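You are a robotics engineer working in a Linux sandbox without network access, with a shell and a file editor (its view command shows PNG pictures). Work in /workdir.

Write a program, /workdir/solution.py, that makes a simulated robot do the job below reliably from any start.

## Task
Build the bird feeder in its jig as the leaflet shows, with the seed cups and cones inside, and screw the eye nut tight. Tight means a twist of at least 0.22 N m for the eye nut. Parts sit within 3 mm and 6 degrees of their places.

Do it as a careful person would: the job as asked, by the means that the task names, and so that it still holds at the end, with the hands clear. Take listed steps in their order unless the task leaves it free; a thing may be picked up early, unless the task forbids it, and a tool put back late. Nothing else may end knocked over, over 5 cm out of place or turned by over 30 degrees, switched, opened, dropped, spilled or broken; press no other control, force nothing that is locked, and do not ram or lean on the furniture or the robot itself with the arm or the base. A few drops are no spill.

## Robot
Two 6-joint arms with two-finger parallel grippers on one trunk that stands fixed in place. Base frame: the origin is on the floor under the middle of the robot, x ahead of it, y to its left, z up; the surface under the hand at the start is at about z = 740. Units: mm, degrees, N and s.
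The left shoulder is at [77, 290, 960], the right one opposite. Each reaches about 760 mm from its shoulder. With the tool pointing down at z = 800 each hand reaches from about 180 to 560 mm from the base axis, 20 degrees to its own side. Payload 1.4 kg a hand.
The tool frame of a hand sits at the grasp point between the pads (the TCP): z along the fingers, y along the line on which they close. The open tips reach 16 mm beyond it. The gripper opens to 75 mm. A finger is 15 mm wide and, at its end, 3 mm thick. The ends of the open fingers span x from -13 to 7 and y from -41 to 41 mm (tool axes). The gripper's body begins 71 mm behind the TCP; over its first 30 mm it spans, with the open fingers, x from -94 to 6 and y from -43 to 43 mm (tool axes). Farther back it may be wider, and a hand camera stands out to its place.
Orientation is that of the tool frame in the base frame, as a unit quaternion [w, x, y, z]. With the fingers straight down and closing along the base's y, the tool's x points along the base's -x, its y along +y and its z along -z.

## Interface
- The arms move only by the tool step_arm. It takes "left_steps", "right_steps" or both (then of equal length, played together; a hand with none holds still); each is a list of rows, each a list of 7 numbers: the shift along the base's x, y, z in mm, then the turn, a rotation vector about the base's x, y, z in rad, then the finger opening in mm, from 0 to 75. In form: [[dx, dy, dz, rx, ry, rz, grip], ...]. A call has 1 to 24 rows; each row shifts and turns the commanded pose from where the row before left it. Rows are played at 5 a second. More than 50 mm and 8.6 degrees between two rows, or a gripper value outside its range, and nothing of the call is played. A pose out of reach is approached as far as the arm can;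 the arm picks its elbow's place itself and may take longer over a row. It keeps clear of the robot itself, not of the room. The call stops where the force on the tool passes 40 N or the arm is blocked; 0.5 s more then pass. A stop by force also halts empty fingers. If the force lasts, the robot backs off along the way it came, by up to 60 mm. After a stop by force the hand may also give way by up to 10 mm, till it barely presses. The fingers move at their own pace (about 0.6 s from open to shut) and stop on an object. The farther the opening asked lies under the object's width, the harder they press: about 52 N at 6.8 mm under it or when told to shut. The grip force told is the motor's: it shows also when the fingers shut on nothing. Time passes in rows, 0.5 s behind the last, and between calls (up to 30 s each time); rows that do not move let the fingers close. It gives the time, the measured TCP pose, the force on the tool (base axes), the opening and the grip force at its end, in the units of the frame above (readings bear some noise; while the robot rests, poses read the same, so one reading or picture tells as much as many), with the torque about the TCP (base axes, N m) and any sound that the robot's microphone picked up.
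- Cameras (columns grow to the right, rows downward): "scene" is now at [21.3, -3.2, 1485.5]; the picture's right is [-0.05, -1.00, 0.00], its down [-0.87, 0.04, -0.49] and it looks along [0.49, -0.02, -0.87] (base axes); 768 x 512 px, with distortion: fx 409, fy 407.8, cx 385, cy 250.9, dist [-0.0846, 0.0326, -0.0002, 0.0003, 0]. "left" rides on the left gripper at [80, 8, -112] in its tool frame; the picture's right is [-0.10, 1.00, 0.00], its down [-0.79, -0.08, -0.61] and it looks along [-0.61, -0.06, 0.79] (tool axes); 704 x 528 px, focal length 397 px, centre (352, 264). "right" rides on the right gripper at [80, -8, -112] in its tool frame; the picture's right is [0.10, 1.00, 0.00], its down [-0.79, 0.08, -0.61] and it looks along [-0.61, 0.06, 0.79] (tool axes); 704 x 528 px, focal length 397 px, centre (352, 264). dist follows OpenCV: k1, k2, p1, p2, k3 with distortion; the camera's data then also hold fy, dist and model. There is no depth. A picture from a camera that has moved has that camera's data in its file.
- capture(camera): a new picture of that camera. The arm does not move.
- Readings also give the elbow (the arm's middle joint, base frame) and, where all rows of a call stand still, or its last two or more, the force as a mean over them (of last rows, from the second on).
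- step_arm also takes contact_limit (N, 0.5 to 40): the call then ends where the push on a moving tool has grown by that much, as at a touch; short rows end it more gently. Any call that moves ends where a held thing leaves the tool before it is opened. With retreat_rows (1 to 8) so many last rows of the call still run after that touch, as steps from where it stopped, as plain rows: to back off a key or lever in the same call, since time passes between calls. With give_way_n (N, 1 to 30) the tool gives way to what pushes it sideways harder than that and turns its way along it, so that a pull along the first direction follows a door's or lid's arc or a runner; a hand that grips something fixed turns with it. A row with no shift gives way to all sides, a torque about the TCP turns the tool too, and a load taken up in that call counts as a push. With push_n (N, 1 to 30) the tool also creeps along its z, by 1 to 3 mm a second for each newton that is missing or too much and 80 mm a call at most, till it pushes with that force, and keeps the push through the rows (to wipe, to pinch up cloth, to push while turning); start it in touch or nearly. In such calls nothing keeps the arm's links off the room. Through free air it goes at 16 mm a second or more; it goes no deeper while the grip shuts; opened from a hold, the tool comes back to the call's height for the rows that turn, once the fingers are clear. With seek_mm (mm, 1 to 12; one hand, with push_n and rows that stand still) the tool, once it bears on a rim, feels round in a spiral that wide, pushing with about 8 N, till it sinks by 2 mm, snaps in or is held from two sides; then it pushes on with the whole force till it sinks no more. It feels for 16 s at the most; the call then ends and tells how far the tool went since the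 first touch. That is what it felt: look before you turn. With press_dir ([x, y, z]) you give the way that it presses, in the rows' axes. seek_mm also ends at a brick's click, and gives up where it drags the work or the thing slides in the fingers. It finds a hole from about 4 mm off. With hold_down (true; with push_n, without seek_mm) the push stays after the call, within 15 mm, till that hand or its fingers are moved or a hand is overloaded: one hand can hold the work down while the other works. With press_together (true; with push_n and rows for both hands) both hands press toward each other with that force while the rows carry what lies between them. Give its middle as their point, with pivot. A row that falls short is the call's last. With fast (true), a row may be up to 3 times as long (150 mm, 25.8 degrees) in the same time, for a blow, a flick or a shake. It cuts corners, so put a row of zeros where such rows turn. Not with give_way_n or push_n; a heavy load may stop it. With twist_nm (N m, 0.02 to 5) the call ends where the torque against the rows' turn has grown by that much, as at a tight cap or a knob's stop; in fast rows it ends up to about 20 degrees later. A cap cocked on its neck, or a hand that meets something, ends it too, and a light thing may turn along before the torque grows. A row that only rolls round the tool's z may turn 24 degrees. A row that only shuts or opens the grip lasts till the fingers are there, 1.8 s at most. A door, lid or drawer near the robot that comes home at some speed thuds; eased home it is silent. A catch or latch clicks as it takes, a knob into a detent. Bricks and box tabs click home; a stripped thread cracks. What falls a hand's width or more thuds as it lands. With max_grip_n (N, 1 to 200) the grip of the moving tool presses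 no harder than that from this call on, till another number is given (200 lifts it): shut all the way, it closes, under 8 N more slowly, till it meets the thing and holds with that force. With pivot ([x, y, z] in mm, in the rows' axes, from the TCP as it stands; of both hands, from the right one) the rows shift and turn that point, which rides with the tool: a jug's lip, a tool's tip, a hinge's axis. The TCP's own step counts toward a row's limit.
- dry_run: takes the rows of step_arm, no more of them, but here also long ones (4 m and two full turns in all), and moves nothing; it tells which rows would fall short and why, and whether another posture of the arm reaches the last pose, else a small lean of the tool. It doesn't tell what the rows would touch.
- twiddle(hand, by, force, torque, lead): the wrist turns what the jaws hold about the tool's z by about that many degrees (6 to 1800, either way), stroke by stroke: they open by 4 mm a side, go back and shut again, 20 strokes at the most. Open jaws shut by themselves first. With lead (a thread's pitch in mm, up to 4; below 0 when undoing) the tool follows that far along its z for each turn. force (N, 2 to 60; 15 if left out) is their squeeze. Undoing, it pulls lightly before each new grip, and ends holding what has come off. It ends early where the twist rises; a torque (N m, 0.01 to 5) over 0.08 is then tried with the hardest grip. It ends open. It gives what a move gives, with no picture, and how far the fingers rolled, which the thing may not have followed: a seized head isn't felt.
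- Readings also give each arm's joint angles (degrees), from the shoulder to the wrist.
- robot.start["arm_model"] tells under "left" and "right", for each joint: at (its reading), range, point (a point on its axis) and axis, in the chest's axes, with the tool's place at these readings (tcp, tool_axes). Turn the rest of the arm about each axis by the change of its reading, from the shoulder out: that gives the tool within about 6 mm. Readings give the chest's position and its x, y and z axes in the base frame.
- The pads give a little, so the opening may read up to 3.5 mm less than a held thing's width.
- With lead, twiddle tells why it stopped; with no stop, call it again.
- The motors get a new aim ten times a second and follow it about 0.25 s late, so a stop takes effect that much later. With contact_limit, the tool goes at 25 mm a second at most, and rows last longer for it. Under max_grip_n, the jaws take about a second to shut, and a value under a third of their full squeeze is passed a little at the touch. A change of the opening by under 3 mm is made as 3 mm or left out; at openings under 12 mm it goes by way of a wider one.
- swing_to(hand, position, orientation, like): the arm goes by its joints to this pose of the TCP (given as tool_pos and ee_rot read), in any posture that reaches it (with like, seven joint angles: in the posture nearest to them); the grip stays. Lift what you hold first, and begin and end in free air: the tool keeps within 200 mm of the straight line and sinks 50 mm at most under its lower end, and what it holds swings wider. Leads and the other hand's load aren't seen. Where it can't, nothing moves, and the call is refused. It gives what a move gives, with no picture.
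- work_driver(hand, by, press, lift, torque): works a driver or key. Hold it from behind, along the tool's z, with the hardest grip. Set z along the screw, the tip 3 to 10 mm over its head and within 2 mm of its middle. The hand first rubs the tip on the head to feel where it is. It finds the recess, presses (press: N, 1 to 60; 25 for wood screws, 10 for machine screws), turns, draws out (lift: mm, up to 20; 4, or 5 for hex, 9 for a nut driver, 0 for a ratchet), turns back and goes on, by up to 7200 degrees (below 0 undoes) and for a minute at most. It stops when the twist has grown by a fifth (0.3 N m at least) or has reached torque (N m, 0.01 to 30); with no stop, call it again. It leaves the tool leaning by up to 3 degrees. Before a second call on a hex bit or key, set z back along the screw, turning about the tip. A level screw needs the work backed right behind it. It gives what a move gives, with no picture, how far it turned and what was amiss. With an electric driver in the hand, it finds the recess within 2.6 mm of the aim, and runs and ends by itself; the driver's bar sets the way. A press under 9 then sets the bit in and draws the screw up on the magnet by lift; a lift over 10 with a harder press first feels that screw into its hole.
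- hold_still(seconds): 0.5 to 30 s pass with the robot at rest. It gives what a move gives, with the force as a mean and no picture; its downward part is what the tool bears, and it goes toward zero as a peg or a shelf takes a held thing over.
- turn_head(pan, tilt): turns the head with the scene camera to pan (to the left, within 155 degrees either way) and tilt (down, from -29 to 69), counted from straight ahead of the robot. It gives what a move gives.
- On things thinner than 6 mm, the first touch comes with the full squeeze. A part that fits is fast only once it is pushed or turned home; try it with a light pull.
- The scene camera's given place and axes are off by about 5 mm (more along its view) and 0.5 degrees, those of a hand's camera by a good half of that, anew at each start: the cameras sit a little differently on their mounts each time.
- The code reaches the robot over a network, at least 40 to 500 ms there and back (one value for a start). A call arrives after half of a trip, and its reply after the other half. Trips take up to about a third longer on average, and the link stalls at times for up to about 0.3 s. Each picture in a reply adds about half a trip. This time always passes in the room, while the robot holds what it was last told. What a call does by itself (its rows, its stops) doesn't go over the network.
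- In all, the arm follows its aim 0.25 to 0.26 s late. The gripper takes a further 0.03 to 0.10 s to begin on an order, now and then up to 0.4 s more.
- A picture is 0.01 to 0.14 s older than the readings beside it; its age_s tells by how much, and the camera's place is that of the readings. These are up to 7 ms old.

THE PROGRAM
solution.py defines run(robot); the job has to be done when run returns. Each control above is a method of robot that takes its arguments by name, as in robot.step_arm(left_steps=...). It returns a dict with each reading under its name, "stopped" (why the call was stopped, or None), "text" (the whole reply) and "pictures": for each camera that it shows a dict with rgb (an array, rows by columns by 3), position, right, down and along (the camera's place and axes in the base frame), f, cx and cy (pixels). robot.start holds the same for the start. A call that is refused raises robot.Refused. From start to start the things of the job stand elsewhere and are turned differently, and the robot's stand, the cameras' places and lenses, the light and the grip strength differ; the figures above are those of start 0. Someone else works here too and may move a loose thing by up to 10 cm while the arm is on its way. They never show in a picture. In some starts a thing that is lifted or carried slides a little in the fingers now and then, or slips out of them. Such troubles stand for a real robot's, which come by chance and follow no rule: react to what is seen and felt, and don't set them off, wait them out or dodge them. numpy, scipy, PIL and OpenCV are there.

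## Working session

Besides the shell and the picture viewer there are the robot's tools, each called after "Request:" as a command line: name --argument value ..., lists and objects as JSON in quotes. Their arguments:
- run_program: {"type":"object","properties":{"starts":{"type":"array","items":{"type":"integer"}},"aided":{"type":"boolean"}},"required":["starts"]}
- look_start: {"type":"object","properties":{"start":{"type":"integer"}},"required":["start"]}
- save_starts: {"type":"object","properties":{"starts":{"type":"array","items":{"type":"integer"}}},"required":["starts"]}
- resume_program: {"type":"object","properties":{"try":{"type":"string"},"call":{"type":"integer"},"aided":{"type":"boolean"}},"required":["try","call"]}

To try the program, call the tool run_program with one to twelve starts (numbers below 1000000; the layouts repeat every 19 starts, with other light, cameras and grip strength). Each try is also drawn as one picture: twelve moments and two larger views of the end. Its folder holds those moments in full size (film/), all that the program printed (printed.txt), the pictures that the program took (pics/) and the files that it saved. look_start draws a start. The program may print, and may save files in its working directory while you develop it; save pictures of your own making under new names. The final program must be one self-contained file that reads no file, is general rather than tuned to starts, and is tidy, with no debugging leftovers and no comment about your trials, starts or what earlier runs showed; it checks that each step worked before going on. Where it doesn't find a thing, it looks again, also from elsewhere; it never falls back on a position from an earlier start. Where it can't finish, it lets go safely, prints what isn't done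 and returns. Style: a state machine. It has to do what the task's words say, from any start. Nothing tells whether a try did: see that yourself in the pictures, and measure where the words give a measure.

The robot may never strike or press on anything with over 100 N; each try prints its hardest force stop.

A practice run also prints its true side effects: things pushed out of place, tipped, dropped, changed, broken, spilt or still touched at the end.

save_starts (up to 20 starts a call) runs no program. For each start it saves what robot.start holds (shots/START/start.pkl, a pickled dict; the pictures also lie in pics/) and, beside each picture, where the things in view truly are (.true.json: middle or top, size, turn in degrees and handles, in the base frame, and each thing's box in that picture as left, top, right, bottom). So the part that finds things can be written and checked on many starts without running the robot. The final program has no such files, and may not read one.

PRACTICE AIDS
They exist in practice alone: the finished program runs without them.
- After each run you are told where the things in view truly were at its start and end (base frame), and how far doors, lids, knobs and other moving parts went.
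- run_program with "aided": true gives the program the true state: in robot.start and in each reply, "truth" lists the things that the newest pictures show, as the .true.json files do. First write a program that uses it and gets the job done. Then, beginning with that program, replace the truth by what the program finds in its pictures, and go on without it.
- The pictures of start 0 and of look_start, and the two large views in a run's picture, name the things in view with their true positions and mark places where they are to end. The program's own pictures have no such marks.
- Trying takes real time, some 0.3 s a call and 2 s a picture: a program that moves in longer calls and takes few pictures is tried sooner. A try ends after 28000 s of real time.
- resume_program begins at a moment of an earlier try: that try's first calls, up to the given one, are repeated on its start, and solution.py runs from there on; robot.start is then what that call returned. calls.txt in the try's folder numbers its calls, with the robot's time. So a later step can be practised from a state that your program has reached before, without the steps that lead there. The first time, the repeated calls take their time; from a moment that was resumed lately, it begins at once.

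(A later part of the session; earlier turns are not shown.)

```bash
cd /workdir; cat src/h_plan.py
```

```text
# ---------------------------------------------------------------- planning

FREE, WIDE, CELL, OVER_STRAYS = 14.0, 26.0, 16.0, TABLE_HEIGHT + 72
HAND_HULL = Convex(gripper(0).corners).corners


class Room:
    """All that a hand must keep clear of: small things as points, large ones as solids."""

    def __init__(self, bodies, solids=(), extra=()):
        self.solids = [(solid.shape, inverse(solid.pose)) for solid in solids]
        self.points = np.vstack([apply(body.pose, body.shape.skin) for body in bodies] + list(extra))
        index = (self.points / CELL).round().astype(int)
        _, first, self.cell_of = np.unique(index @ (1, 1 << 10, 1 << 20), return_index=True, return_inverse=True)
        self.cells = index[first] * CELL
        self.tree = cKDTree(self.points, 40, balanced_tree=False, compact_nodes=False)
        self.besides = np.zeros((0, 3))

    def and_part(self, shape, pose):
        """The same room with one more part in it, which counts for the hand alone."""
        room = copy.copy(self)
        room.besides = apply(pose, shape.skin)
        return room

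    def ground(self, points):
        """The height of the mat if it lies under all the points, else that of the table."""
        low = points * (1, 1, 0) + (TABLE_HEIGHT + 1) * Z
        on_mat = any(solid is MAT and solid.distance(apply(back, low)).max() < 0 for solid, back in self.solids)
        return TABLE_HEIGHT + on_mat * (MAT_TOP - TABLE_TOP)

    def clear_of(self, shape, pose, most=FREE):
        """How far the shape at this pose is from everything, up to the most that matters."""
        back, reach = inverse(pose), most + 0.87 * CELL
        near = np.linalg.norm(self.cells - apply(pose, shape.centre), axis=1) < shape.radius + reach
        near[near] = shape.distance(apply(back, self.cells[near])) < reach
        points = np.vstack([self.points[near[self.cell_of]], self.besides]) if near.any() else self.besides
        own = apply(pose, shape.wire)
        return min([shape.distance(apply(back, points)).min(initial=most)]
                   + [solid.distance(apply(place, own)).min() for solid, place in self.solids])

    def around(self, arm, q, opening, load=None, most=FREE):
        """The room left round an arm in this posture; load is (shape, pose in the tool)."""
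        pose, centres = arm.pose_at(q), arm.balls_at(q)
        distances = np.min([self.tree.query(centres, distance_upper_bound=45 + most)[0]]
                           + [solid.distance(apply(place, centres)) for solid, place in self.solids], axis=0)
        nearest = min((distances - BALL_RADII)[2:].min(), self.clear_of(gripper(round(opening)), pose, most))
        return nearest if load is None else min(nearest, self.clear_of(load[0], pose @ load[1], most))

    def clearance(self, arm, pose, opening, load=None):
        """The room left round an arm with its tool at this pose, which must be within its reach."""
        q = arm.joints(pose)
        return self.around(arm, q, opening, load) if slack(q) >= -1.5 else -np.inf

    def way_out(self, arm, pose, directions, opening, load, need):
        """The end of the first straight way from the pose into free room, if need be with the tool leaning more and more."""
        start = self.clearance(arm, pose, opening, load)
        level = unit(np.cross(pose[:3, 3] - arm_base(arm.hand), Z))
        for lean, direction in itertools.product((0, 0.003), directions) if start >= need else ():
            for distance in (6, 13, 21, 30, 40, 52, 66, 82, 100, 120):
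                end = nudged(pose, np.r_[unit(direction), lean * level] * distance)
                clear = self.clearance(arm, end, opening, load)
                if clear < max(need, min(start - 1, 3)):
                    break
                if clear >= FREE and distance > 20:
                    return end
        return None


def arm_skin(arm, pose, opening):
    """Points that stand a little out from the arm with its tool at this pose; those of its links come first."""
    balls = arm.balls_at(arm.joints(pose))[:, None] + SPHERE * (BALL_RADII[:, None, None] + 15)
    hand = apply(pose, gripper(round(opening)).skin)
    return [balls.reshape(-1, 3), hand, (hand[::12, None] + 15 * SPHERE[:12]).reshape(-1, 3)]


def passable(room, arm, start, end, opening, load, margin):
    """Whether the arm keeps the margin on the straight line between two postures; near a tight end, less will do."""
    count = int((abs(end - start) @ (9, 9, 7, 5, 4, 2.5)) / (margin + 10)) + 2
    ends = [room.around(arm, q, opening, load, margin + 2) - 2 for q in (start, end)]
    need = np.minimum(np.minimum(ends[0] + 3 * np.arange(count), ends[1] + 3 * np.arange(count)[::-1]), margin)
    postures, order = np.linspace(start, end, count), np.argsort((np.arange(count) * 0.618 + 0.5) % 1)
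    return all(room.around(arm, postures[k], opening, load, margin) >= need[k] for k in order)


def route(room, arm, goal, opening, load=None):
    """Postures that lead the arm from where it is to the goal posture without touching anything, or None."""
    def raised(q, height):
        pose = arm.pose_at(q)
        home = unit((arm_base(arm.hand) - pose[:3, 3]) * (1, 1, 0))
        return [arm.joints(moved(pose, height * (Z + share * home))) for share in (0, 0.8)] + [q - (0, height / 8, 0, 0, 0, 0)]

    nodes, verdicts = [arm.q, goal], {}
    for margin, heights, strays in ((WIDE, (), 0), (WIDE, (40, 90, 160), 6), (10, (), 0), (10, (25, 220), 30), (6, (60,), 40)):
        fresh = [q for end in nodes[:2] for height in heights for q in raised(end, height)]
        fresh += [arm.q + RNG.random(6) * (goal - arm.q) + RNG.normal((0, -18, -10, 0, 0, 0), (10, 12, 15, 15, 12, 25))
                  for _ in range(strays)]
        nodes += [q for q in fresh if slack(q) > 0 and room.around(arm, q, opening, load, WIDE) >= max(margin, FREE)]
        verdicts = {pair: good for pair, good in verdicts.items() if good}
        table = np.array(nodes)
        lengths = np.linalg.norm((table[:, None] - table) * (1, 1, 1, 0.6, 0.6, 0.5), axis=2) + 6
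        for _ in range(30 if margin == WIDE else 120):
            before, path = dijkstra(lengths, indices=1, return_predecessors=True)[1], [0]
            if before[0] < 0:
                break
            while path[-1] != 1:
                path.append(before[path[-1]])
            for a, b in itertools.pairwise(path):
                if (a, b) not in verdicts:
                    verdicts[a, b] = passable(room, arm, nodes[a], nodes[b], opening, load, margin)
                if not verdicts[a, b]:
                    lengths[a, b] = lengths[b, a] = np.inf
                    break
            else:
                return [nodes[k] for k in path[1:]]
    return None


def viewpoints(arm, target, distances=(230, 280), rises=(15, 30, 45, 60, 80)):
    """Tool poses within reach from which the hand's camera sees the target above the fingers."""
    aim = frame(arm.mount[:3, 3], rotation(np.radians(-19) * Y))
    poses = np.array([shift(*target) @ turn(Z, azimuth) for azimuth in range(0, 360, 20)])[:, None] @ np.array(
        [turn(Y, 90 + rise) @ turn(Z, roll) @ shift(z=-distance) @ inverse(aim)
         for rise in rises for roll in range(-135, 181, 45) for distance in distances])
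    return poses[slack(arm.joints(poses)) > 4]


def stretch(room):
    """The cost of a posture that has so many degrees left to the nearest joint limit."""
    return np.where(room >= -1, 2 * np.exp(-room.clip(-2) / 8) + 3 * np.exp(-room.clip(-2) / 2), np.inf)


def cramp(room):
    """The cost of a hold that leaves the hand so many mm of room."""
    return 6 * np.exp(-np.maximum(room, -1) / 2.5)


# ---------------------------------------------------------------- ways to hold a part

@dataclass(eq=False)
class Hold:
    """A way to hold a part at one place, with the ends of the straight ways to it for the empty and the loaded hand."""
    arm: Arm
    grasp: np.ndarray
    width: float
    part: np.ndarray
    opening: float
    empty_out: np.ndarray = None
    loaded_out: np.ndarray = None
    corner: np.ndarray = None
    stop: float = 0.0
    cost: float = 0.0

    @property
    def pose(self):
        return self.part @ self.grasp

    def outside(self, pose, loaded):
        """The end of the way out when the tool truly holds at this pose."""
        return nudged(pose, twist_between(self.pose, self.loaded_out if loaded else self.empty_out))

    def passes(self):
        """Poses on the ways to this hold for the empty and the loaded hand; the last one is at the corner."""
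        return [nudged(a, twist_between(a, b) * share) for a, b in ((self.pose, self.empty_out), (self.corner, self.loaded_out))
                for share in (2 / 3, 1 / 3, 0)]

    def nearness(self, shape, body):
        """How near the hand, or the part of this shape in it, comes to the body on the ways to this hold."""
        points, hand = apply(body.pose, body.shape.skin), (gripper(round(self.opening)), np.eye(4))
        load = (shape, inverse(self.grasp))
        return min(solid.distance(apply(inverse(nudged(a, twist_between(a, b) * share) @ place), points)).min()
                   for a, b, solids in ((self.pose, self.empty_out, [hand]), (self.pose, self.corner, [hand, load]),
                                        (self.corner, self.loaded_out, [hand, load]))
                   for share in np.linspace(0, 1, 5) for solid, place in solids)


class Spot:
    """A place where a part is taken or put, in one of some poses. It leaves against the way, and is free after the travel.

    The holds are worked out only as they are asked for. A grasp that is the only one may graze what is near.
    """

    def __init__(self, room, kind, grasps, poses, way=-Z, travel=0.0, gaps=(9, 6, 4), stops=(0,), costs=0.0):
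        self.room, self.kind, self.grasps, self.way, self.travel, self.gaps = room, kind, grasps, np.array(way), travel, gaps
        self.poses = np.array([moved(pose, -self.way * stop) @ twin for stop in stops for pose in poses for twin in kind.twins])
        self.stops = np.repeat(stops, len(poses) * len(kind.twins))
        self.costs = (np.repeat(np.tile(np.ones(len(poses)) * costs, len(stops)), len(kind.twins))
                      + (self.stops > 0) + 0.2 * self.stops + 10 * (self.stops / max(travel, 9)).clip(0, 1) ** 4)
        self.need = 0.5 if len(grasps[0]) > 1 else -0.7
        self.bounds, self.holds = {}, {}

    def bound(self, arm):
        """For each grasp and pose that is still in doubt, the least that its hold can cost."""
        if arm not in self.bounds:
            tools = self.poses[None] @ self.grasps[0][:, None]
            lean = np.degrees(np.arccos(-tools[..., 2, 2].clip(-1, 1)))
            ground = self.room.ground(apply(self.poses[0], self.kind.shape.corners))
            above = (tools[..., 2, :3] @ HAND_HULL.T).min(-1) + tools[..., 2, 3] - ground
            inside = arm.joints(tools)
            tools[..., :3, 3] += np.outer(np.minimum(self.stops - self.travel, 0) - 6, self.way)
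            outside = arm.joints(tools)
            cost = (stretch(np.minimum(slack(inside), slack(outside))) + 3 * np.exp((35 - outside[..., 2].clip(0)) / 15)
                    + (lean / 45) ** 2 + cramp(above) / 2 + self.costs + arm.handicap)
            self.bounds[arm] = np.where((above > self.need) & (lean < 110), cost, np.inf)
        return self.bounds[arm]

    def lowest(self, arm):
        """For each grasp, the least that it can cost here."""
        costs = self.bound(arm).min(1)
        for (owner, index), hold in self.holds.items():
            if owner is arm:
                costs[index] = min(costs[index], hold.cost)
        return costs

    def least(self, arm, index):
        """The least cost for this grasp, and its hold if that is settled."""
        bound, hold = self.bound(arm)[index].min(), self.holds.get((arm, index))
        return (hold.cost, hold) if hold and hold.cost <= bound + 0.5 + 0.2 * hold.cost else (bound, None)

    def check(self, arm, index):
        """Works out the cheapest hold of this grasp that is still in doubt."""
        bounds = self.bound(arm)[index]
        choice = bounds.argmin()
        hold = self.try_hold(arm, self.grasps[0][index], self.grasps[1][index], choice)
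        if hold:
            hold.cost += bounds[choice]
            self.holds[arm, index] = min(hold, self.holds.get((arm, index), hold), key=lambda each: each.cost)
        bounds[choice] = np.inf

    def ranked(self, arm, limit=20.0):
        """The arm's holds here with their whole costs, the cheapest first."""
        own = self.grasps[2]
        queue = sorted((cost, index) for index, cost in enumerate(own + self.lowest(arm)) if cost < limit)
        while queue:
            _, index = heapq.heappop(queue)
            cost, hold = self.least(arm, index)
            if hold:
                yield own[index] + cost, hold
            elif cost < limit:
                self.check(arm, index)
                heapq.heappush(queue, (own[index] + cost, index))

    def cheapest(self, arm):
        return list(itertools.islice(self.ranked(arm), 40))

    def try_hold(self, arm, grasp, width, choice):
        part, room = self.poses[choice], self.room
        pose, travel = part @ grasp, max(self.travel - self.stops[choice], 0) + 4
        if room.clearance(arm, pose, width + 2 * self.gaps[-1]) < self.need:
            return None
        least = min(room.clearance(arm, moved(pose, -self.way * step), width)
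                    for step in np.linspace(0, travel, int(travel / 12) + 2))
        if least < self.need:
            return None
        back, home = -pose[:3, 2], unit((arm_base(arm.hand) - pose[:3, 3]) * (1, 1, 0))
        corner = moved(pose, -self.way * travel)
        loaded = room.way_out(arm, corner, (Z - self.way, Z, Z + home, Z + back, back, *(Z + 2 * s * X for s in SIGNS)),
                              width, (self.kind.shape, inverse(grasp)), self.need - 0.3)
        if loaded is None:
            return None
        beside = room.and_part(self.kind.shape, part)
        for rank, spare in enumerate(self.gaps):
            opening = min(width + 2 * spare, 75)
            empty = beside.way_out(arm, pose, (back, back + Z, Z, -self.way), opening, None, self.need)
            if empty is not None:
                tight = min(least, room.clearance(arm, pose, opening))
                cost = 0.7 * rank + cramp(tight)
                return Hold(arm, grasp, width, part, opening, empty, loaded, corner, self.stops[choice], cost)
        return None


class InHand(Spot):
    """The spot of a part that is held already: it has that one hold."""

    def __init__(self, part, arms):
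        grasp, width = inverse(part.in_hand), part.width + 1
        super().__init__(None, part.kind, [grasp[None], np.array([width]), np.zeros(1)], [part.pose])
        self.bounds = {arm: np.full((1, 1), np.inf) for arm in arms}
        self.holds = {(part.holder, 0): Hold(part.holder, grasp, width, part.pose, width)}


@dataclass
class Leg:
    """A part's next stretch of way: its cost with all that follows, the hold at its start and the hold at its end.

    The last hold is the one with which the part will reach its goal; a taker is the other hand's hold in a hand-over.
    """
    cost: float
    first: Hold
    second: Hold
    last: Hold
    taker: Hold = None


def best_transfer(arms, source, target, limit=30.0):
    """The cheapest leg that takes a part from one spot to another in one hand, or None."""
    own = source.grasps[2]
    queue = sorted((cost, k, index) for k, arm in enumerate(arms)
                   for index, cost in enumerate(own + source.lowest(arm) + target.lowest(arm)) if cost < limit)
    best, patience = None, 0.2
    while queue and queue[0][0] + patience < limit:
        _, k, index = heapq.heappop(queue)
        (first, taken), (second, put) = source.least(arms[k], index), target.least(arms[k], index)
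        cost = own[index] + first + second
        if cost < limit and taken and put:
            best, limit = Leg(cost, taken, put, put), cost
        elif cost < limit:
            if not queue or cost <= queue[0][0] + 0.2:
                (source if put else target).check(arms[k], index)
                patience += 0.03 * bool(best)
            heapq.heappush(queue, (cost, k, index))
    return best


def best_relay(arms, source, room, places, target=None):
    """The cheapest leg to one of the places (cost, pose) on the mat, from where the part can go on to the target."""
    kind, options = source.kind, []
    for spot, arm in itertools.product(filter(None, (source, target)), arms):
        spot.cheapest(arm)
    for cost, pose in places:
        inward = Spot(room, kind, source.grasps, [pose], stops=(0, 3, 7, 14, 24, 36) if isinstance(source, InHand) else (0,), costs=cost)
        outward = Spot(room, kind, target.grasps if target else kind.grasps, [pose])
        legs = [(source, inward), (outward, target or outward)]
        options.append((sum(min((a.grasps[2] + a.lowest(arm) + b.lowest(arm)).min() for arm in arms) for a, b in legs), legs))
    for bound, legs in sorted(options, key=lambda option: option[0])[:14]:
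        first = bound < 50 and best_transfer(arms, *legs[0])
        onward = first and target and best_transfer(arms, *legs[1])
        if onward:
            return Leg(first.cost + onward.cost, first.first, first.second, onward.last)
        if first and not target:
            return first
    return None


MEETINGS = np.array([frame(place, axes) for place in itertools.product((270, 330, 390), (-150, -50, 50, 150), (900, 970, 1040))
                     for axes in Rotation.random(500, random_state=2).as_matrix()])


def hands_apart(a, b):
    """Whether two open hands keep clear of each other in these holds on one part, and as either backs out."""
    between, skin = inverse(a.grasp) @ b.grasp, gripper(round(b.opening)).skin
    return all(gripper(round(a.opening)).distance(apply(shift(z=first) @ between @ shift(z=-second), skin[::stride])).min()
               > 7 + (first + second) / 5
               for first, second, stride in ((0, 0, 9), (0, 0, 1), (25, 0, 2), (55, 0, 2), (0, 25, 2), (0, 55, 2)))


def meet(room, kind, giver, taker):
    """Finds a place in the air where both arms can hold the part so, and completes the holds; returns its cost."""
    pair = (giver, taker)
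    costs = sum(stretch(slack(hold.arm.joints(MEETINGS @ hold.grasp)) - 8) for hold in pair) + (MEETINGS[:, 2, 3] - 900) / 300
    for k in np.argsort(costs)[:30] if costs.min() < np.inf else ():
        for hold in pair:
            hold.part = MEETINGS[k]
            hold.loaded_out, hold.empty_out = hold.pose, hold.pose @ shift(z=-60)
        links = [Room([], (), arm_skin(hold.arm, hold.pose, hold.opening)[:1]) for hold in pair[::-1]]
        if all(min(room.clearance(hold.arm, pose, hold.opening, (kind.shape, inverse(hold.grasp))),
                   other.clearance(hold.arm, pose, hold.opening)) >= FREE
               for hold, other in zip(pair, links) for pose in (hold.pose, hold.empty_out)):
            return costs[k]
    return np.inf


def best_handover(arms, source, room, target):
    """The cheapest leg on which one hand passes the part in the air to the other, which can bring it to the target."""
    kind, best = source.kind, None
    for giving, taking in (arms, arms[::-1]):
        firsts = source.cheapest(giving)
        lasts = target.cheapest(taking) if firsts else []
        pairs = sorted(((a + b, first, last, twin) for a, first in firsts for b, last in lasts for twin in kind.twins[::len(kind.twins) // 8 or 1]),
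                       key=lambda pair: pair[0])
        tries = 0
        for cost, first, last, twin in pairs:
            if best and cost > best.cost - 1 or tries > 12:
                break
            giver = Hold(giving, first.grasp, first.width, None, first.width + 14)
            taker = Hold(taking, twin @ last.grasp, last.width, None, last.width + 18)
            if hands_apart(giver, taker):
                cost, tries = cost + meet(room, kind, giver, taker), tries + 1
                if cost < (best.cost if best else np.inf):
                    best = Leg(cost, first, giver, last, taker)
    return best
```

```bash
cd /workdir; cat src/i_hands.py
```

```text
# ---------------------------------------------------------------- the hands' moves

def axes_along(way):
    first = unit(np.cross(Y, way))
    return np.array([first, np.cross(way, first), way]).T


class Hands:
    """Moves that keep clear of what the world holds."""

    def __init__(self, drive, world):
        self.drive, self.world = drive, world
        self.exits = {arm: [] for arm in drive.arms}

    def held(self, arm):
        return next((part for part in self.world.parts if part.holder is arm), None)

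    def load(self, arm):
        part = self.held(arm)
        return part and (part.shape, part.in_hand)

    def try_go(self, arm, pose, need=2):
        room, load = self.world.room(arm), self.load(arm)
        postures = room.clearance(arm, pose, arm.width, load) >= need and route(room, arm, arm.joints(pose), arm.width, load)
        if postures:
            self.drive.sweep(arm, postures)
        return bool(postures)

    def park(self, arm):
        return any(abs(arm.q - q).max() < 4 or self.try_go(arm, arm.pose_at(q)) for q in PARKED)

    def park_both(self):
        return [self.park(arm) for arm in self.drive.arms * 2]

    def go(self, arm, pose, *coming):
        """Brings the tool to the pose; the other arm makes room for that and for the poses that are to come."""
        other = self.drive.other(arm)
        crowded = Room([], (), arm_skin(other, other.pose, other.width))
        if min(crowded.clearance(arm, goal, 75, self.load(arm)) for goal in (pose, *coming)) < FREE or not self.try_go(arm, pose):
            if not (self.park(other) and self.try_go(arm, pose) or self.park_both() and self.try_go(arm, pose)):
                raise Trouble("no way was found for the arm")

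    def watch(self, arm, points, side, ignore=(), coming=(), anew=False, **span):
        """Puts the hand where its camera sees most of the points, best along the side; returns whether it is there.

        It keeps clear of the poses that the other hand is coming to. Anew, it looks from elsewhere than now.
        """
        target = points.mean(0)
        poses = np.vstack([viewpoints(arm, target, **span), arm.pose[None]])
        cameras, q = poses @ arm.mount, arm.joints(poses)
        sight = target - cameras[:, :3, 3]
        bound = (1.5 * (1 - abs(unit(sight) @ side)) ** 2 + np.linalg.norm(sight, axis=1) / 200 + np.exp(-slack(q) / 8)
                 + np.linalg.norm(q - arm.q, axis=1) / 300 + RNG.random(len(q)) * 0.1)
        bound[-1] -= 0.4
        bound[anew & (np.linalg.norm(sight - sight[-1], axis=1) < 120)] = np.inf
        bound[(poses[:, 2, :3] @ HAND_HULL.T).min(1) + poses[:, 2, 3] < OVER_STRAYS] = np.inf
        room = self.world.room(arm, coming=coming)
        hiders = [body for body in self.world.bodies()[:-2] if body not in ignore]
        other = self.drive.other(arm)
        hiders.append(Body(gripper(round(other.width)), coming[-1] if coming else other.pose))
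        costs = np.full(len(poses), np.inf)
        for k in np.argsort(bound):
            if bound[k] >= costs.min() or np.isfinite(costs).sum() > 60:
                break
            if room.clearance(arm, poses[k], arm.width) >= FREE:
                seen = in_picture(cameras[k], points, hiders + [Body(gripper(round(arm.width), False), poses[k])])
                costs[k] = bound[k] - 2 * np.log(seen.mean() + 1e-3)
        return any(k == len(poses) - 1 or self.try_go(arm, poses[k]) for k in np.argsort(costs)[:3] if costs[k] < 9)

    def see(self, arms, part, hoped=()):
        if part.holder and part.holder.width < EMPTY:
            raise Trouble(f"the {part.kind.name} has slipped out")
        if not self.world.look(arms, part, hoped):
            raise Trouble(f"the {part.kind.name} is not seen where it should be")

    def leave(self, arm):
        """Goes back out of a tight place the way that was noted for it."""
        while self.exits[arm]:
            self.drive.line(arm, *self.exits[arm], pace=7)
            self.exits[arm] = []

    def see_where(self, eyes, part, again=False):
        """Looks at a part that is to be grasped; the eye nut may lie rolled round its axis."""
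        if not part.holder:
            self.world.expect_resting(part)
            part.cov = part.cov / (1 + 2 * again)
        rolls = (-50, -25, 25, 50) if part.kind is NUT and not part.holder and not again else ()
        self.see(eyes, part, [part.pose @ turn(Z, roll) for roll in rolls])

    def inspect(self, part, arm):
        """Looks at a part that lies about from a safe height, since it may have been moved; at a cup, for its seeds too."""
        for eye in (arm, self.drive.other(arm)):
            if self.watch(eye, apply(part.pose, part.shape.skin[::5]), part.pose[:3, 2] if part.kind is CUP else Z, [part]):
                self.see_where([eye], part)
                if part.kind is not CUP or self.world.sort_ends(part):
                    return

    def reach(self, part, hold):
        """Brings the open fingers round the part; returns the grasp on it, or None if it lies too far off for this hold."""
        drive, arm, giver = self.drive, hold.arm, part.holder
        grasp = hold.grasp if giver else inverse(part.pose) @ hold.pose
        back, eyes, share = twist_between(hold.pose, hold.empty_out), [arm, giver] if giver else [arm], 1.0
        if not giver:
            self.go(arm, hold.empty_out, hold.pose)
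        elif not self.try_go(arm, hold.empty_out, -3):
            raise Trouble("no way was found for the second hand")
        drive.set_grip(arm, hold.opening)
        self.exits[arm] = [hold.empty_out]
        while share > 0.3 and not self.world.shows(arm, part):
            share *= 0.7
            self.world.look([arm])
            drive.line(arm, nudged(hold.pose, back * share), contact_limit=15)
        self.see_where(eyes, part)
        goal = part.pose @ grasp
        mm, degrees = gap(goal, hold.pose)
        if mm > 3 or degrees > 3:
            room = self.world.room(None, [part])
            if mm > 15 or degrees > 15 or min(room.clearance(arm, nudged(goal, back * k / 4), hold.opening) for k in range(5)) < 0:
                self.leave(arm)
                return None
        self.exits[arm] = [nudged(goal, back)]
        drive.line(arm, nudged(goal, back * share), nudged(goal, back * 6 / np.linalg.norm(back[:3])), contact_limit=15)
        self.see_where(eyes, part, again=True)
        for rows in (4, 2, 2, 2):
            drive.settle(arm, part.pose @ grasp, rows)
            if np.linalg.norm((inverse(arm.pose) @ part.pose @ grasp)[:3, 3] / (2.2, 2.5, 1.3)) < 1:
                break
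        return grasp

    def grasp(self, part, hold):
        """Takes hold of a part; returns False if it lies too far off for this hold."""
        arm, grasp = hold.arm, self.reach(part, hold)
        if grasp is None:
            return False
        offset = twist_between(np.eye(4), inverse(arm.pose) @ part.pose @ grasp)
        self.drive.set_grip(arm, 0, max_grip_n=part.kind.squeeze)
        note("shut", offset * [1, 1, 1, 57, 57, 57], arm.width, hold.width, arm.force)
        if not max(hold.width - 5, EMPTY) < arm.width < hold.width + 3:
            self.drive.set_grip(arm, hold.opening)
            raise Trouble(f"the fingers missed the {part.kind.name}")
        part.grip(arm, nudged(np.eye(4), offset * (1, 0, 1, 0, 1, 0)) @ inverse(grasp))
        self.exits[arm] = []
        return True

    def lift(self, part, hold):
        arm = part.holder
        self.exits[arm] = [nudged(arm.pose, twist_between(hold.pose, hold.corner)), hold.outside(arm.pose, True)]
        part.travel, part.way = 0.0, -Z
        self.leave(arm)
        self.see([arm], part)

    def let_go(self, part, hold):
        """Opens the fingers round a part that rests or is held by the other hand, and draws the hand back."""
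        arm = hold.arm
        self.drive.relax(arm)
        self.world.refresh()
        if part.holder is arm:
            part.holder = None
        self.exits[arm] = [hold.outside(arm.pose, False)]
        self.drive.set_grip(arm, hold.opening)
        self.leave(arm)

    def hand_over(self, part, giver, taker):
        self.go(giver.arm, giver.pose)
        if self.grasp(part, taker):
            self.let_go(part, giver)
            self.see([taker.arm, giver.arm], part)
        idle = self.drive.other(part.holder)
        self.drive.set_grip(idle, AJAR)
        self.park(idle)

    def bring(self, part, hold, way):
        """Carries a held part to just before its place; returns the arms whose cameras see it there."""
        arm, other = hold.arm, self.drive.other(hold.arm)
        self.go(arm, hold.loaded_out, hold.pose)
        before = hold.corner @ part.in_hand
        side = unit(np.cross(way, (arm.pose @ arm.mount)[:3, 3] - before[:3, 3]))
        watched = self.watch(other, apply(before, part.shape.skin[::5]), side, [part], hold.passes())
        return [arm, other] if watched else [arm]

    def has_room(self, part, hold):
        """Whether the hand, as the part is now known to sit in it, can bring it to the hold's place."""
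        room, arm = self.world.room(None, [part]), hold.arm
        return room.clearance(arm, hold.part @ inverse(part.in_hand), arm.width) > -1.8

    def set_down(self, part, hold):
        arm = hold.arm
        self.go(arm, hold.loaded_out, hold.pose)
        self.exits[arm] = [arm.pose]
        for height in (12, 4):
            self.world.look([arm], part)
            self.drive.line(arm, moved(hold.part, height * Z) @ inverse(part.in_hand), contact_limit=15)
        self.drive.glide(arm, moved(hold.part, -2 * Z) @ inverse(part.in_hand), 5)
        self.let_go(part, hold)
        part.pose = moved(hold.part, -hold.stop * Z)
        self.see_where([arm], part)
        self.drive.set_grip(arm, AJAR)


class Fitting:
    """Leads a part into its seat, and measures how far it is from home."""

    def __init__(self, hands, part, seat, hold, eyes):
        self.hands, self.drive, self.world = hands, hands.drive, hands.world
        self.part, self.seat, self.hold, self.eyes, self.arm = part, seat, hold, eyes, hold.arm
        self.way = self.world.kit[:3, :3] @ seat.way
        self.home = moved(hold.part, self.way * hold.stop)
        self.nose = apply(self.world.kit @ seat.pose, np.array(seat.nose, float))
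        self.feet = self.nose + np.outer(SIGNS, (self.world.kit @ seat.pose)[:3, 0]) * seat.reach

    def tool(self, short, offset=np.zeros(6)):
        """The tool's pose with the part that far short of home, and off by a twist about its nose."""
        pose = nudged(self.home, lever(self.home[:3, 3] - self.nose) @ offset)
        return moved(pose, -self.way * short) @ inverse(self.part.in_hand)

    def errors(self):
        """For the two feet, how far they are from home: across the way twice, and along it."""
        self.world.refresh()
        return (apply(self.part.pose @ inverse(self.home), self.feet) - self.feet) @ axes_along(self.way)

    def short(self):
        return -self.errors()[:, 2].min()

    def aside(self, mm):
        """The twist that moves the feet across the way in two directions, and against each other, by so many mm."""
        return np.r_[axes_along(self.way)[:, :2] @ mm[:2], self.way * mm[2] / max(self.seat.reach, 60)]

    def push(self, force):
        """The strain with which the hand pushes the part along its way."""
        return self.arm.strain(self.nose - self.way * self.short(), self.way * force)

    def rub(self, gate, radius):
        """Sets the part on the rim, and rubs it round in a spiral so that it may drop in."""
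        rows = np.arange(44)
        angles = RNG.uniform(0, 2 * np.pi, 2) + RNG.choice(SIGNS) * np.outer(rows, (0.62, 0.4))
        sizes = radius * np.interp(rows, (0, 6, 36, 43), (0, 0.3, 1, 0.2))
        offsets = sizes[:, None] * np.c_[np.cos(angles[:, 0]), np.sin(angles[:, 0]), 0.5 * np.sin(angles[:, 1])]
        shorts = gate + np.interp(rows, (0, 8, 43), (2, -1.5, -2.5))
        self.drive.rub(self.arm, [self.tool(short, self.aside(offset)) for short, offset in zip(shorts, offsets)],
                       np.outer((rows / 8).clip(0, 1), self.push(2)))

    def past(self, mark):
        """Whether the part is seen to be less than that far short of home."""
        self.hands.see(self.eyes, self.part)
        self.tell("seen ")
        return self.short() < mark

    def enter(self, gate):
        """Gets the part past a gate; where it meets the rim instead, it is lifted and tried again.

        Where the fingers may come to rest on a neighbour just past the gate, less and less depth will do.
        """
        depth, hindered = max(gate - 4.5, self.hold.stop - 1), self.hold.stop > max(gate - 5, 0)
        for attempt in range(12):
            if attempt:
                self.drive.settle(self.arm, self.tool(gate + 3), 3)
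            self.hands.see(self.eyes, self.part)
            if not self.hands.has_room(self.part, self.hold) or attempt and np.linalg.norm(self.arm.force) > 15:
                raise Trouble(f"the hand has no room to put in the {self.part.kind.name}")
            self.drive.settle(self.arm, self.tool(gate + 2.5), int(abs(self.short() - gate - 2.5) / 3) + 2)
            self.tell("hover")
            if attempt % 3:
                self.rub(gate, min(2 + 0.4 * attempt, 4.5))
                self.tell("rub  ")
            self.drive.glide(self.arm, self.tool(depth), 3 if attempt % 3 else 8, self.push(1.5))
            self.tell("down ")
            if self.short() < gate - 1 and self.past(gate - max(2.2 - 0.5 * attempt * hindered, 1)):
                return
        raise Trouble(f"the {self.part.kind.name} did not go in")

    def advance(self, goal, beyond=0.0):
        """Leads the part on till it is that far short of home; the less it moves, the more it is pushed and jiggled."""
        force = 0.0
        while force < 15 and self.short() > goal + 1.2:
            short = self.short()
            step = min(short - goal + beyond, 3 if force else 14)
            self.drive.glide(self.arm, self.tool(short - step, self.aside(RNG.normal(0, force / 12, 3))), int(step / 2) + 2, self.push(force))
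            self.tell("push %.0f" % force)
            if short - self.short() < 0.5 * min(step, short - goal):
                force += 3 + force / 4
        if force:
            self.drive.glide(self.arm, self.tool(self.short()))

    def regrip(self):
        """Takes a part that is partly in farther back, so that the hand can push it the rest of the way."""
        arm, part = self.arm, self.part
        self.drive.relax(arm)
        self.drive.set_grip(arm, self.hold.opening)
        goal = moved(arm.pose, -self.way * (self.hold.stop + 1))
        for _ in range(3):
            self.drive.settle(arm, goal, 4)
            if gap(arm.pose, goal)[0] < 1.5:
                break
        self.drive.set_grip(arm, 0)
        part.grip(arm, inverse(arm.pose) @ part.pose)
        self.hands.see(self.eyes, part)

    def run(self):
        arm, seat, stop = self.arm, self.seat, self.hold.stop
        before = self.tool(seat.travel + 5 + 0.03 * seat.reach)
        self.hands.exits[arm] = [arm.pose]
        self.drive.line(arm, before, contact_limit=15)
        self.hands.exits[arm].insert(0, before)
        for gate in seat.gates:
            if gate < seat.travel:
                self.advance(gate + 4)
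                if self.short() > gate + 9:
                    raise Trouble(f"the {self.part.kind.name} sticks on its way in")
            if gate > stop and self.short() > gate - 2.2:
                self.enter(gate)
        if stop and abs(self.way[2]) < 0.5:
            self.advance(stop)
            if not self.past(seat.travel - 10):
                raise Trouble(f"the {self.part.kind.name} sticks on its way in")
            self.regrip()
            stop = 0
        self.advance(stop, 0.0 if stop else 1.5)
        if not stop:
            self.drive.glide(arm, self.tool(-0.5), 2, self.push(4))
            self.tell("home ")

    def misfit(self, doubted):
        """Looks how far a part that has been let go is from its seat, as a share of what is allowed.

        A slat's roll shows poorly, so in doubt one that fits the pictures as well at home counts as being there.
        """
        part = self.part
        part.cov = spread(1.5, 3 if part.kind is SLAT else 1.5)
        self.hands.see(self.eyes, part, [self.nearest_home()])
        self.home = self.nearest_home()
        part.pose = blend(self.home, spread(3, 4), part.pose, part.cov)
        self.tell("END  ")
        if doubted and part.kind is SLAT and self.world.support_at(part, self.home) > max(self.world.support - 0.05, 0.6):
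            part.pose = self.home
            note("home is borne out")
        middles = [apply(pose, part.shape.centre) for pose in (part.pose, self.home)]
        return max(self.short() / 2.4, np.linalg.norm(middles[0] - middles[1]) / 3.2, gap(part.pose, self.home)[1] / 5.5)

    def nearest_home(self):
        part = self.part
        home = min((self.world.kit @ self.seat.pose @ twin for twin in part.kind.twins), key=lambda pose: gap(pose, part.pose)[1])
        return unspun(home, part.pose) if part.kind.round or part.kind is NUT else home

    def press(self):
        """Pushes a part that has been let go home with the tips of the shut fingers; returns whether they could get there."""
        arm, drive, room = self.arm, self.drive, self.world.room(self.arm, [self.part])
        skin, tool = apply(self.home, self.part.shape.skin), self.home @ inverse(self.part.in_hand)
        backs = [moved(tool, -self.way * distance) for distance in np.arange(0, 80, 0.5)]
        touch = next((pose for pose in backs if gripper(0).distance(apply(inverse(pose), skin)).min() > 0), backs[-1])
        over, outside = moved(touch, -self.way * (self.short() + 8)), arm.pose
        if (min(room.clearance(arm, pose, 0) for pose in (touch, over)) < 0
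                or not passable(self.world.room(arm), arm, arm.q, arm.joints(over), 0, None, 3)):
            return False
        drive.set_grip(arm, 0)
        self.hands.exits[arm] = [over, outside]
        drive.sweep(arm, [arm.joints(over)], 12)
        self.world.look([arm])
        drive.settle(arm, over)
        drive.glide(arm, moved(touch, self.way), 8, arm.strain(apply(touch, 16 * Z), 6 * self.way))
        note("pressed", twist_between(touch, arm.pose)[:3] @ axes_along(self.way), arm.force)
        self.hands.leave(arm)
        drive.set_grip(arm, self.hold.opening)
        self.part.pose = nudged(self.part.pose, twist_between(self.part.pose, self.home) / 2)
        return True

    def look_anew(self):
        """Moves the hands so that their cameras see the part from elsewhere."""
        points = apply(self.home, self.part.shape.skin[::5])
        moved_eyes = [arm for arm, side in ((self.arm, self.home[:3, 0]), (self.drive.other(self.arm), Z))
                      if self.hands.watch(arm, points, side, [self.part], anew=True)]
        self.eyes = moved_eyes or self.eyes

    def seated(self):
        """Whether the part that has been let go is in its seat; it is then noted there.

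        If it is not well in, it is pressed where that can be done, or else looked at from elsewhere.
        """
        part, pressable = self.part, self.part.kind in PRESSABLE
        for attempt, enough in enumerate((0.55, 0.8, 1, 1, 1)):
            misfit = self.misfit(attempt > 0)
            if misfit < enough or attempt == 4:
                break
            pressable = pressable and attempt < 2 and misfit < 5 and self.short() > 0 and self.press()
            if not pressable and misfit < 1:
                break
            if not pressable:
                self.look_anew()
        if misfit < 1:
            part.seat, part.pose, part.traced = self.seat, self.home, part.kind is not CONE
        return misfit < 1


class Screwing:
    """Turns the eye nut down the rod in strokes: the leaning hand swings round the rod, lets go and swings back.

    SLACK and TIGHT are twists as they are read at the wrist; they allow for the joints' friction.
    """

    OPENING, LIGHT_GRIP, SLACK, TIGHT = 50, 15, 0.17, 0.5
    AZIMUTHS = np.arange(-140, 141, 10)

    def __init__(self, hands, nut):
        self.hands, self.drive, self.world, self.nut = hands, hands.drive, hands.world, nut
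        self.arm = self.lean = self.first = self.last = self.azimuth = None
        self.strokes = 0

    def height(self):
        return (inverse(self.world.kit) @ self.nut.pose)[2, 3]

    def spin(self):
        return np.degrees(np.arctan2(*(inverse(self.world.kit) @ self.nut.pose)[1::-1, 0]))

    def tool(self, lean, azimuth, height):
        return self.world.kit @ shift(z=height + EYE) @ turn(Z, azimuth) @ turn(Y, 180 - lean) @ shift(1, 0, -7.5)

    def swings(self, azimuths, counts):
        """The swings over so many steps of the azimuths, each as its cost, the arm, its lean, and where it begins and ends."""
        room = self.world.room(None, [self.nut])
        for arm, lean in itertools.product(self.drive.arms, range(20, 70, 5)):
            tools = np.array([[self.tool(lean, azimuth, height) for azimuth in azimuths] for height in (self.height(), NUT_HOME)])
            costs = stretch(slack(arm.joints(tools)).min(0) - 4) + (lean / 45) ** 2
            costs += [cramp(room.clearance(arm, tool, self.OPENING) - 5) if cost < 9 else 0 for tool, cost in zip(tools[1], costs)]
            costs += 1.5 * ((arm, lean) != (self.arm, self.lean))
            yield from ((costs[k:k + count + 1].max() + 15 / count, arm, lean, azimuths[k + count], azimuths[k])
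                        for count in counts for k in range(len(azimuths) - count))

    def take_up(self, swings):
        """Brings the hand of the cheapest swing to the nut, unless it is there already."""
        cost, arm, lean, self.first, self.last = min(swings, key=lambda swing: swing[0])
        note("swing", cost, arm.hand, lean, self.first, self.last)
        if cost > 18:
            raise Trouble("no hand can turn the eye nut")
        if (arm, lean) != (self.arm, self.lean):
            if self.arm:
                self.hands.leave(self.arm)
            self.arm, self.lean, self.azimuth = arm, lean, (self.first + self.last) / 2
            self.approach()

    def plan_run_down(self):
        self.take_up(self.swings(self.AZIMUTHS, (9, 18)))

    def plan_tightening(self):
        """Picks a swing that begins with the pads flat on the eye; across it they slip, so that serves only for a short way."""
        spin, choices = self.spin(), []
        for cost, *swing in self.swings(self.AZIMUTHS + (spin + 5) % 10 - 5, (2, 3, 4, 6, 9)):
            angle, length = round(swing[2] - spin) % 180, round(swing[2] - swing[3])
            if angle == 0 or angle == 90 and length == 30:
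                choices.append((cost + 6 * (angle == 90), *swing))
        self.take_up(choices)

    def see(self):
        """Looks at the nut; returns by how many degrees it is off from where the hand has turned it."""
        expected, self.nut.cov = self.spin(), spread(0.7, (1.5, 1.5, 7))
        self.hands.see([self.arm], self.nut, [self.nut.pose @ turn(Z, angle) for angle in range(30, 180, 30)])
        note("nut", (inverse(self.world.kit) @ self.nut.pose)[:3, 3], self.spin(), expected)
        self.nut.pose = self.world.kit @ shift(z=self.height()) @ turn(Z, self.spin())
        return abs((self.spin() - expected + 90) % 180 - 90)

    def move(self, azimuths, sink=0.0, **options):
        """Takes the hand through the azimuths, one a row."""
        tools = np.array([self.tool(self.lean, azimuth, self.height() - sink) for azimuth in azimuths])
        try:
            self.drive.follow(self.arm, self.arm.joints(tools), **options)
        finally:
            self.azimuth = azimuths[-1] + np.degrees(twist_between(tools[-1], self.arm.pose)[5])
            self.hands.exits[self.arm] = [self.arm.pose @ shift(z=-35)]

    def swing(self, end, pace, **options):
        """Swings the hand to an azimuth, by pace degrees a row."""
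        self.move(self.azimuth + eased(int(abs(end - self.azimuth) / pace) + 3) * (end - self.azimuth), **options)

    def approach(self):
        arm, goal = self.arm, self.tool(self.lean, self.azimuth, self.height())
        self.hands.park(self.drive.other(arm))
        out = self.world.room(arm).way_out(arm, goal, (-goal[:3, 2], -goal[:3, 2] * (1, 1, 0.3)), self.OPENING, None, 0)
        self.drive.set_grip(arm, self.OPENING)
        self.hands.go(arm, goal @ shift(z=-35) if out is None else out)
        self.see()
        self.hands.exits[arm] = [arm.pose]
        self.drive.line(arm, self.tool(self.lean, self.azimuth, self.height()), contact_limit=15)

    def take_hold(self, squeeze):
        """Swings back till the pads meet the eye squarely, flat or across, and shuts them."""
        start = self.first + 8 - (self.first + 8 - self.spin()) % 90
        self.swing(start, 8)
        if self.strokes % 4 == 0 or squeeze > self.LIGHT_GRIP:
            self.drive.settle(self.arm, self.tool(self.lean, start, self.height()))
        self.drive.set_grip(self.arm, 0, max_grip_n=squeeze)
        self.strokes += 1
        note("shut", self.arm.width, self.arm.force, self.arm.moment * 100)
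        if self.arm.width < EMPTY:
            raise Trouble("the fingers missed the eye nut")
        return start

    def let_go(self, start):
        """Opens the fingers after a stroke that began at this azimuth; returns how far the nut has stayed behind."""
        note("turned", self.azimuth - start, self.arm.width, self.arm.force, self.arm.moment * 100)
        self.nut.pose = self.nut.pose @ turn(Z, self.azimuth - start) @ shift(z=THREAD_PITCH * (self.azimuth - start) / 360)
        self.drive.relax(self.arm)
        self.drive.set_grip(self.arm, self.OPENING)
        return self.see()

    def run_down(self):
        """One stroke with a grip too light to harm the thread; returns whether the nut still runs freely."""
        start = self.take_hold(self.LIGHT_GRIP)
        try:
            self.swing(self.last, 6, sink=0.6, twist_nm=0.2)
            free = self.arm.moment[2] < 0.22
        except Trouble:
            free = False
        return self.let_go(start) < 12 and free

    def tighten(self):
        """One stroke with the hardest grip, in steps too small to strip the thread; returns the twists read on the way."""
        self.plan_tightening()
        start = aim = self.take_hold(200)
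        twists, width = [0.0], self.arm.width
        while twists[-1] < self.TIGHT and aim > self.last - 2 and abs(self.arm.width - width) < 2:
            aim -= 0.7 + (self.TIGHT - max(twists[-1], 0.1)) / STIFFNESS[3:].max()
            self.move([aim] * 2)
            twists.append(self.arm.moment[2])
            note("tighten", aim, self.azimuth, self.arm.width, self.arm.force, self.arm.moment * 100)
        self.let_go(start)
        return twists
```

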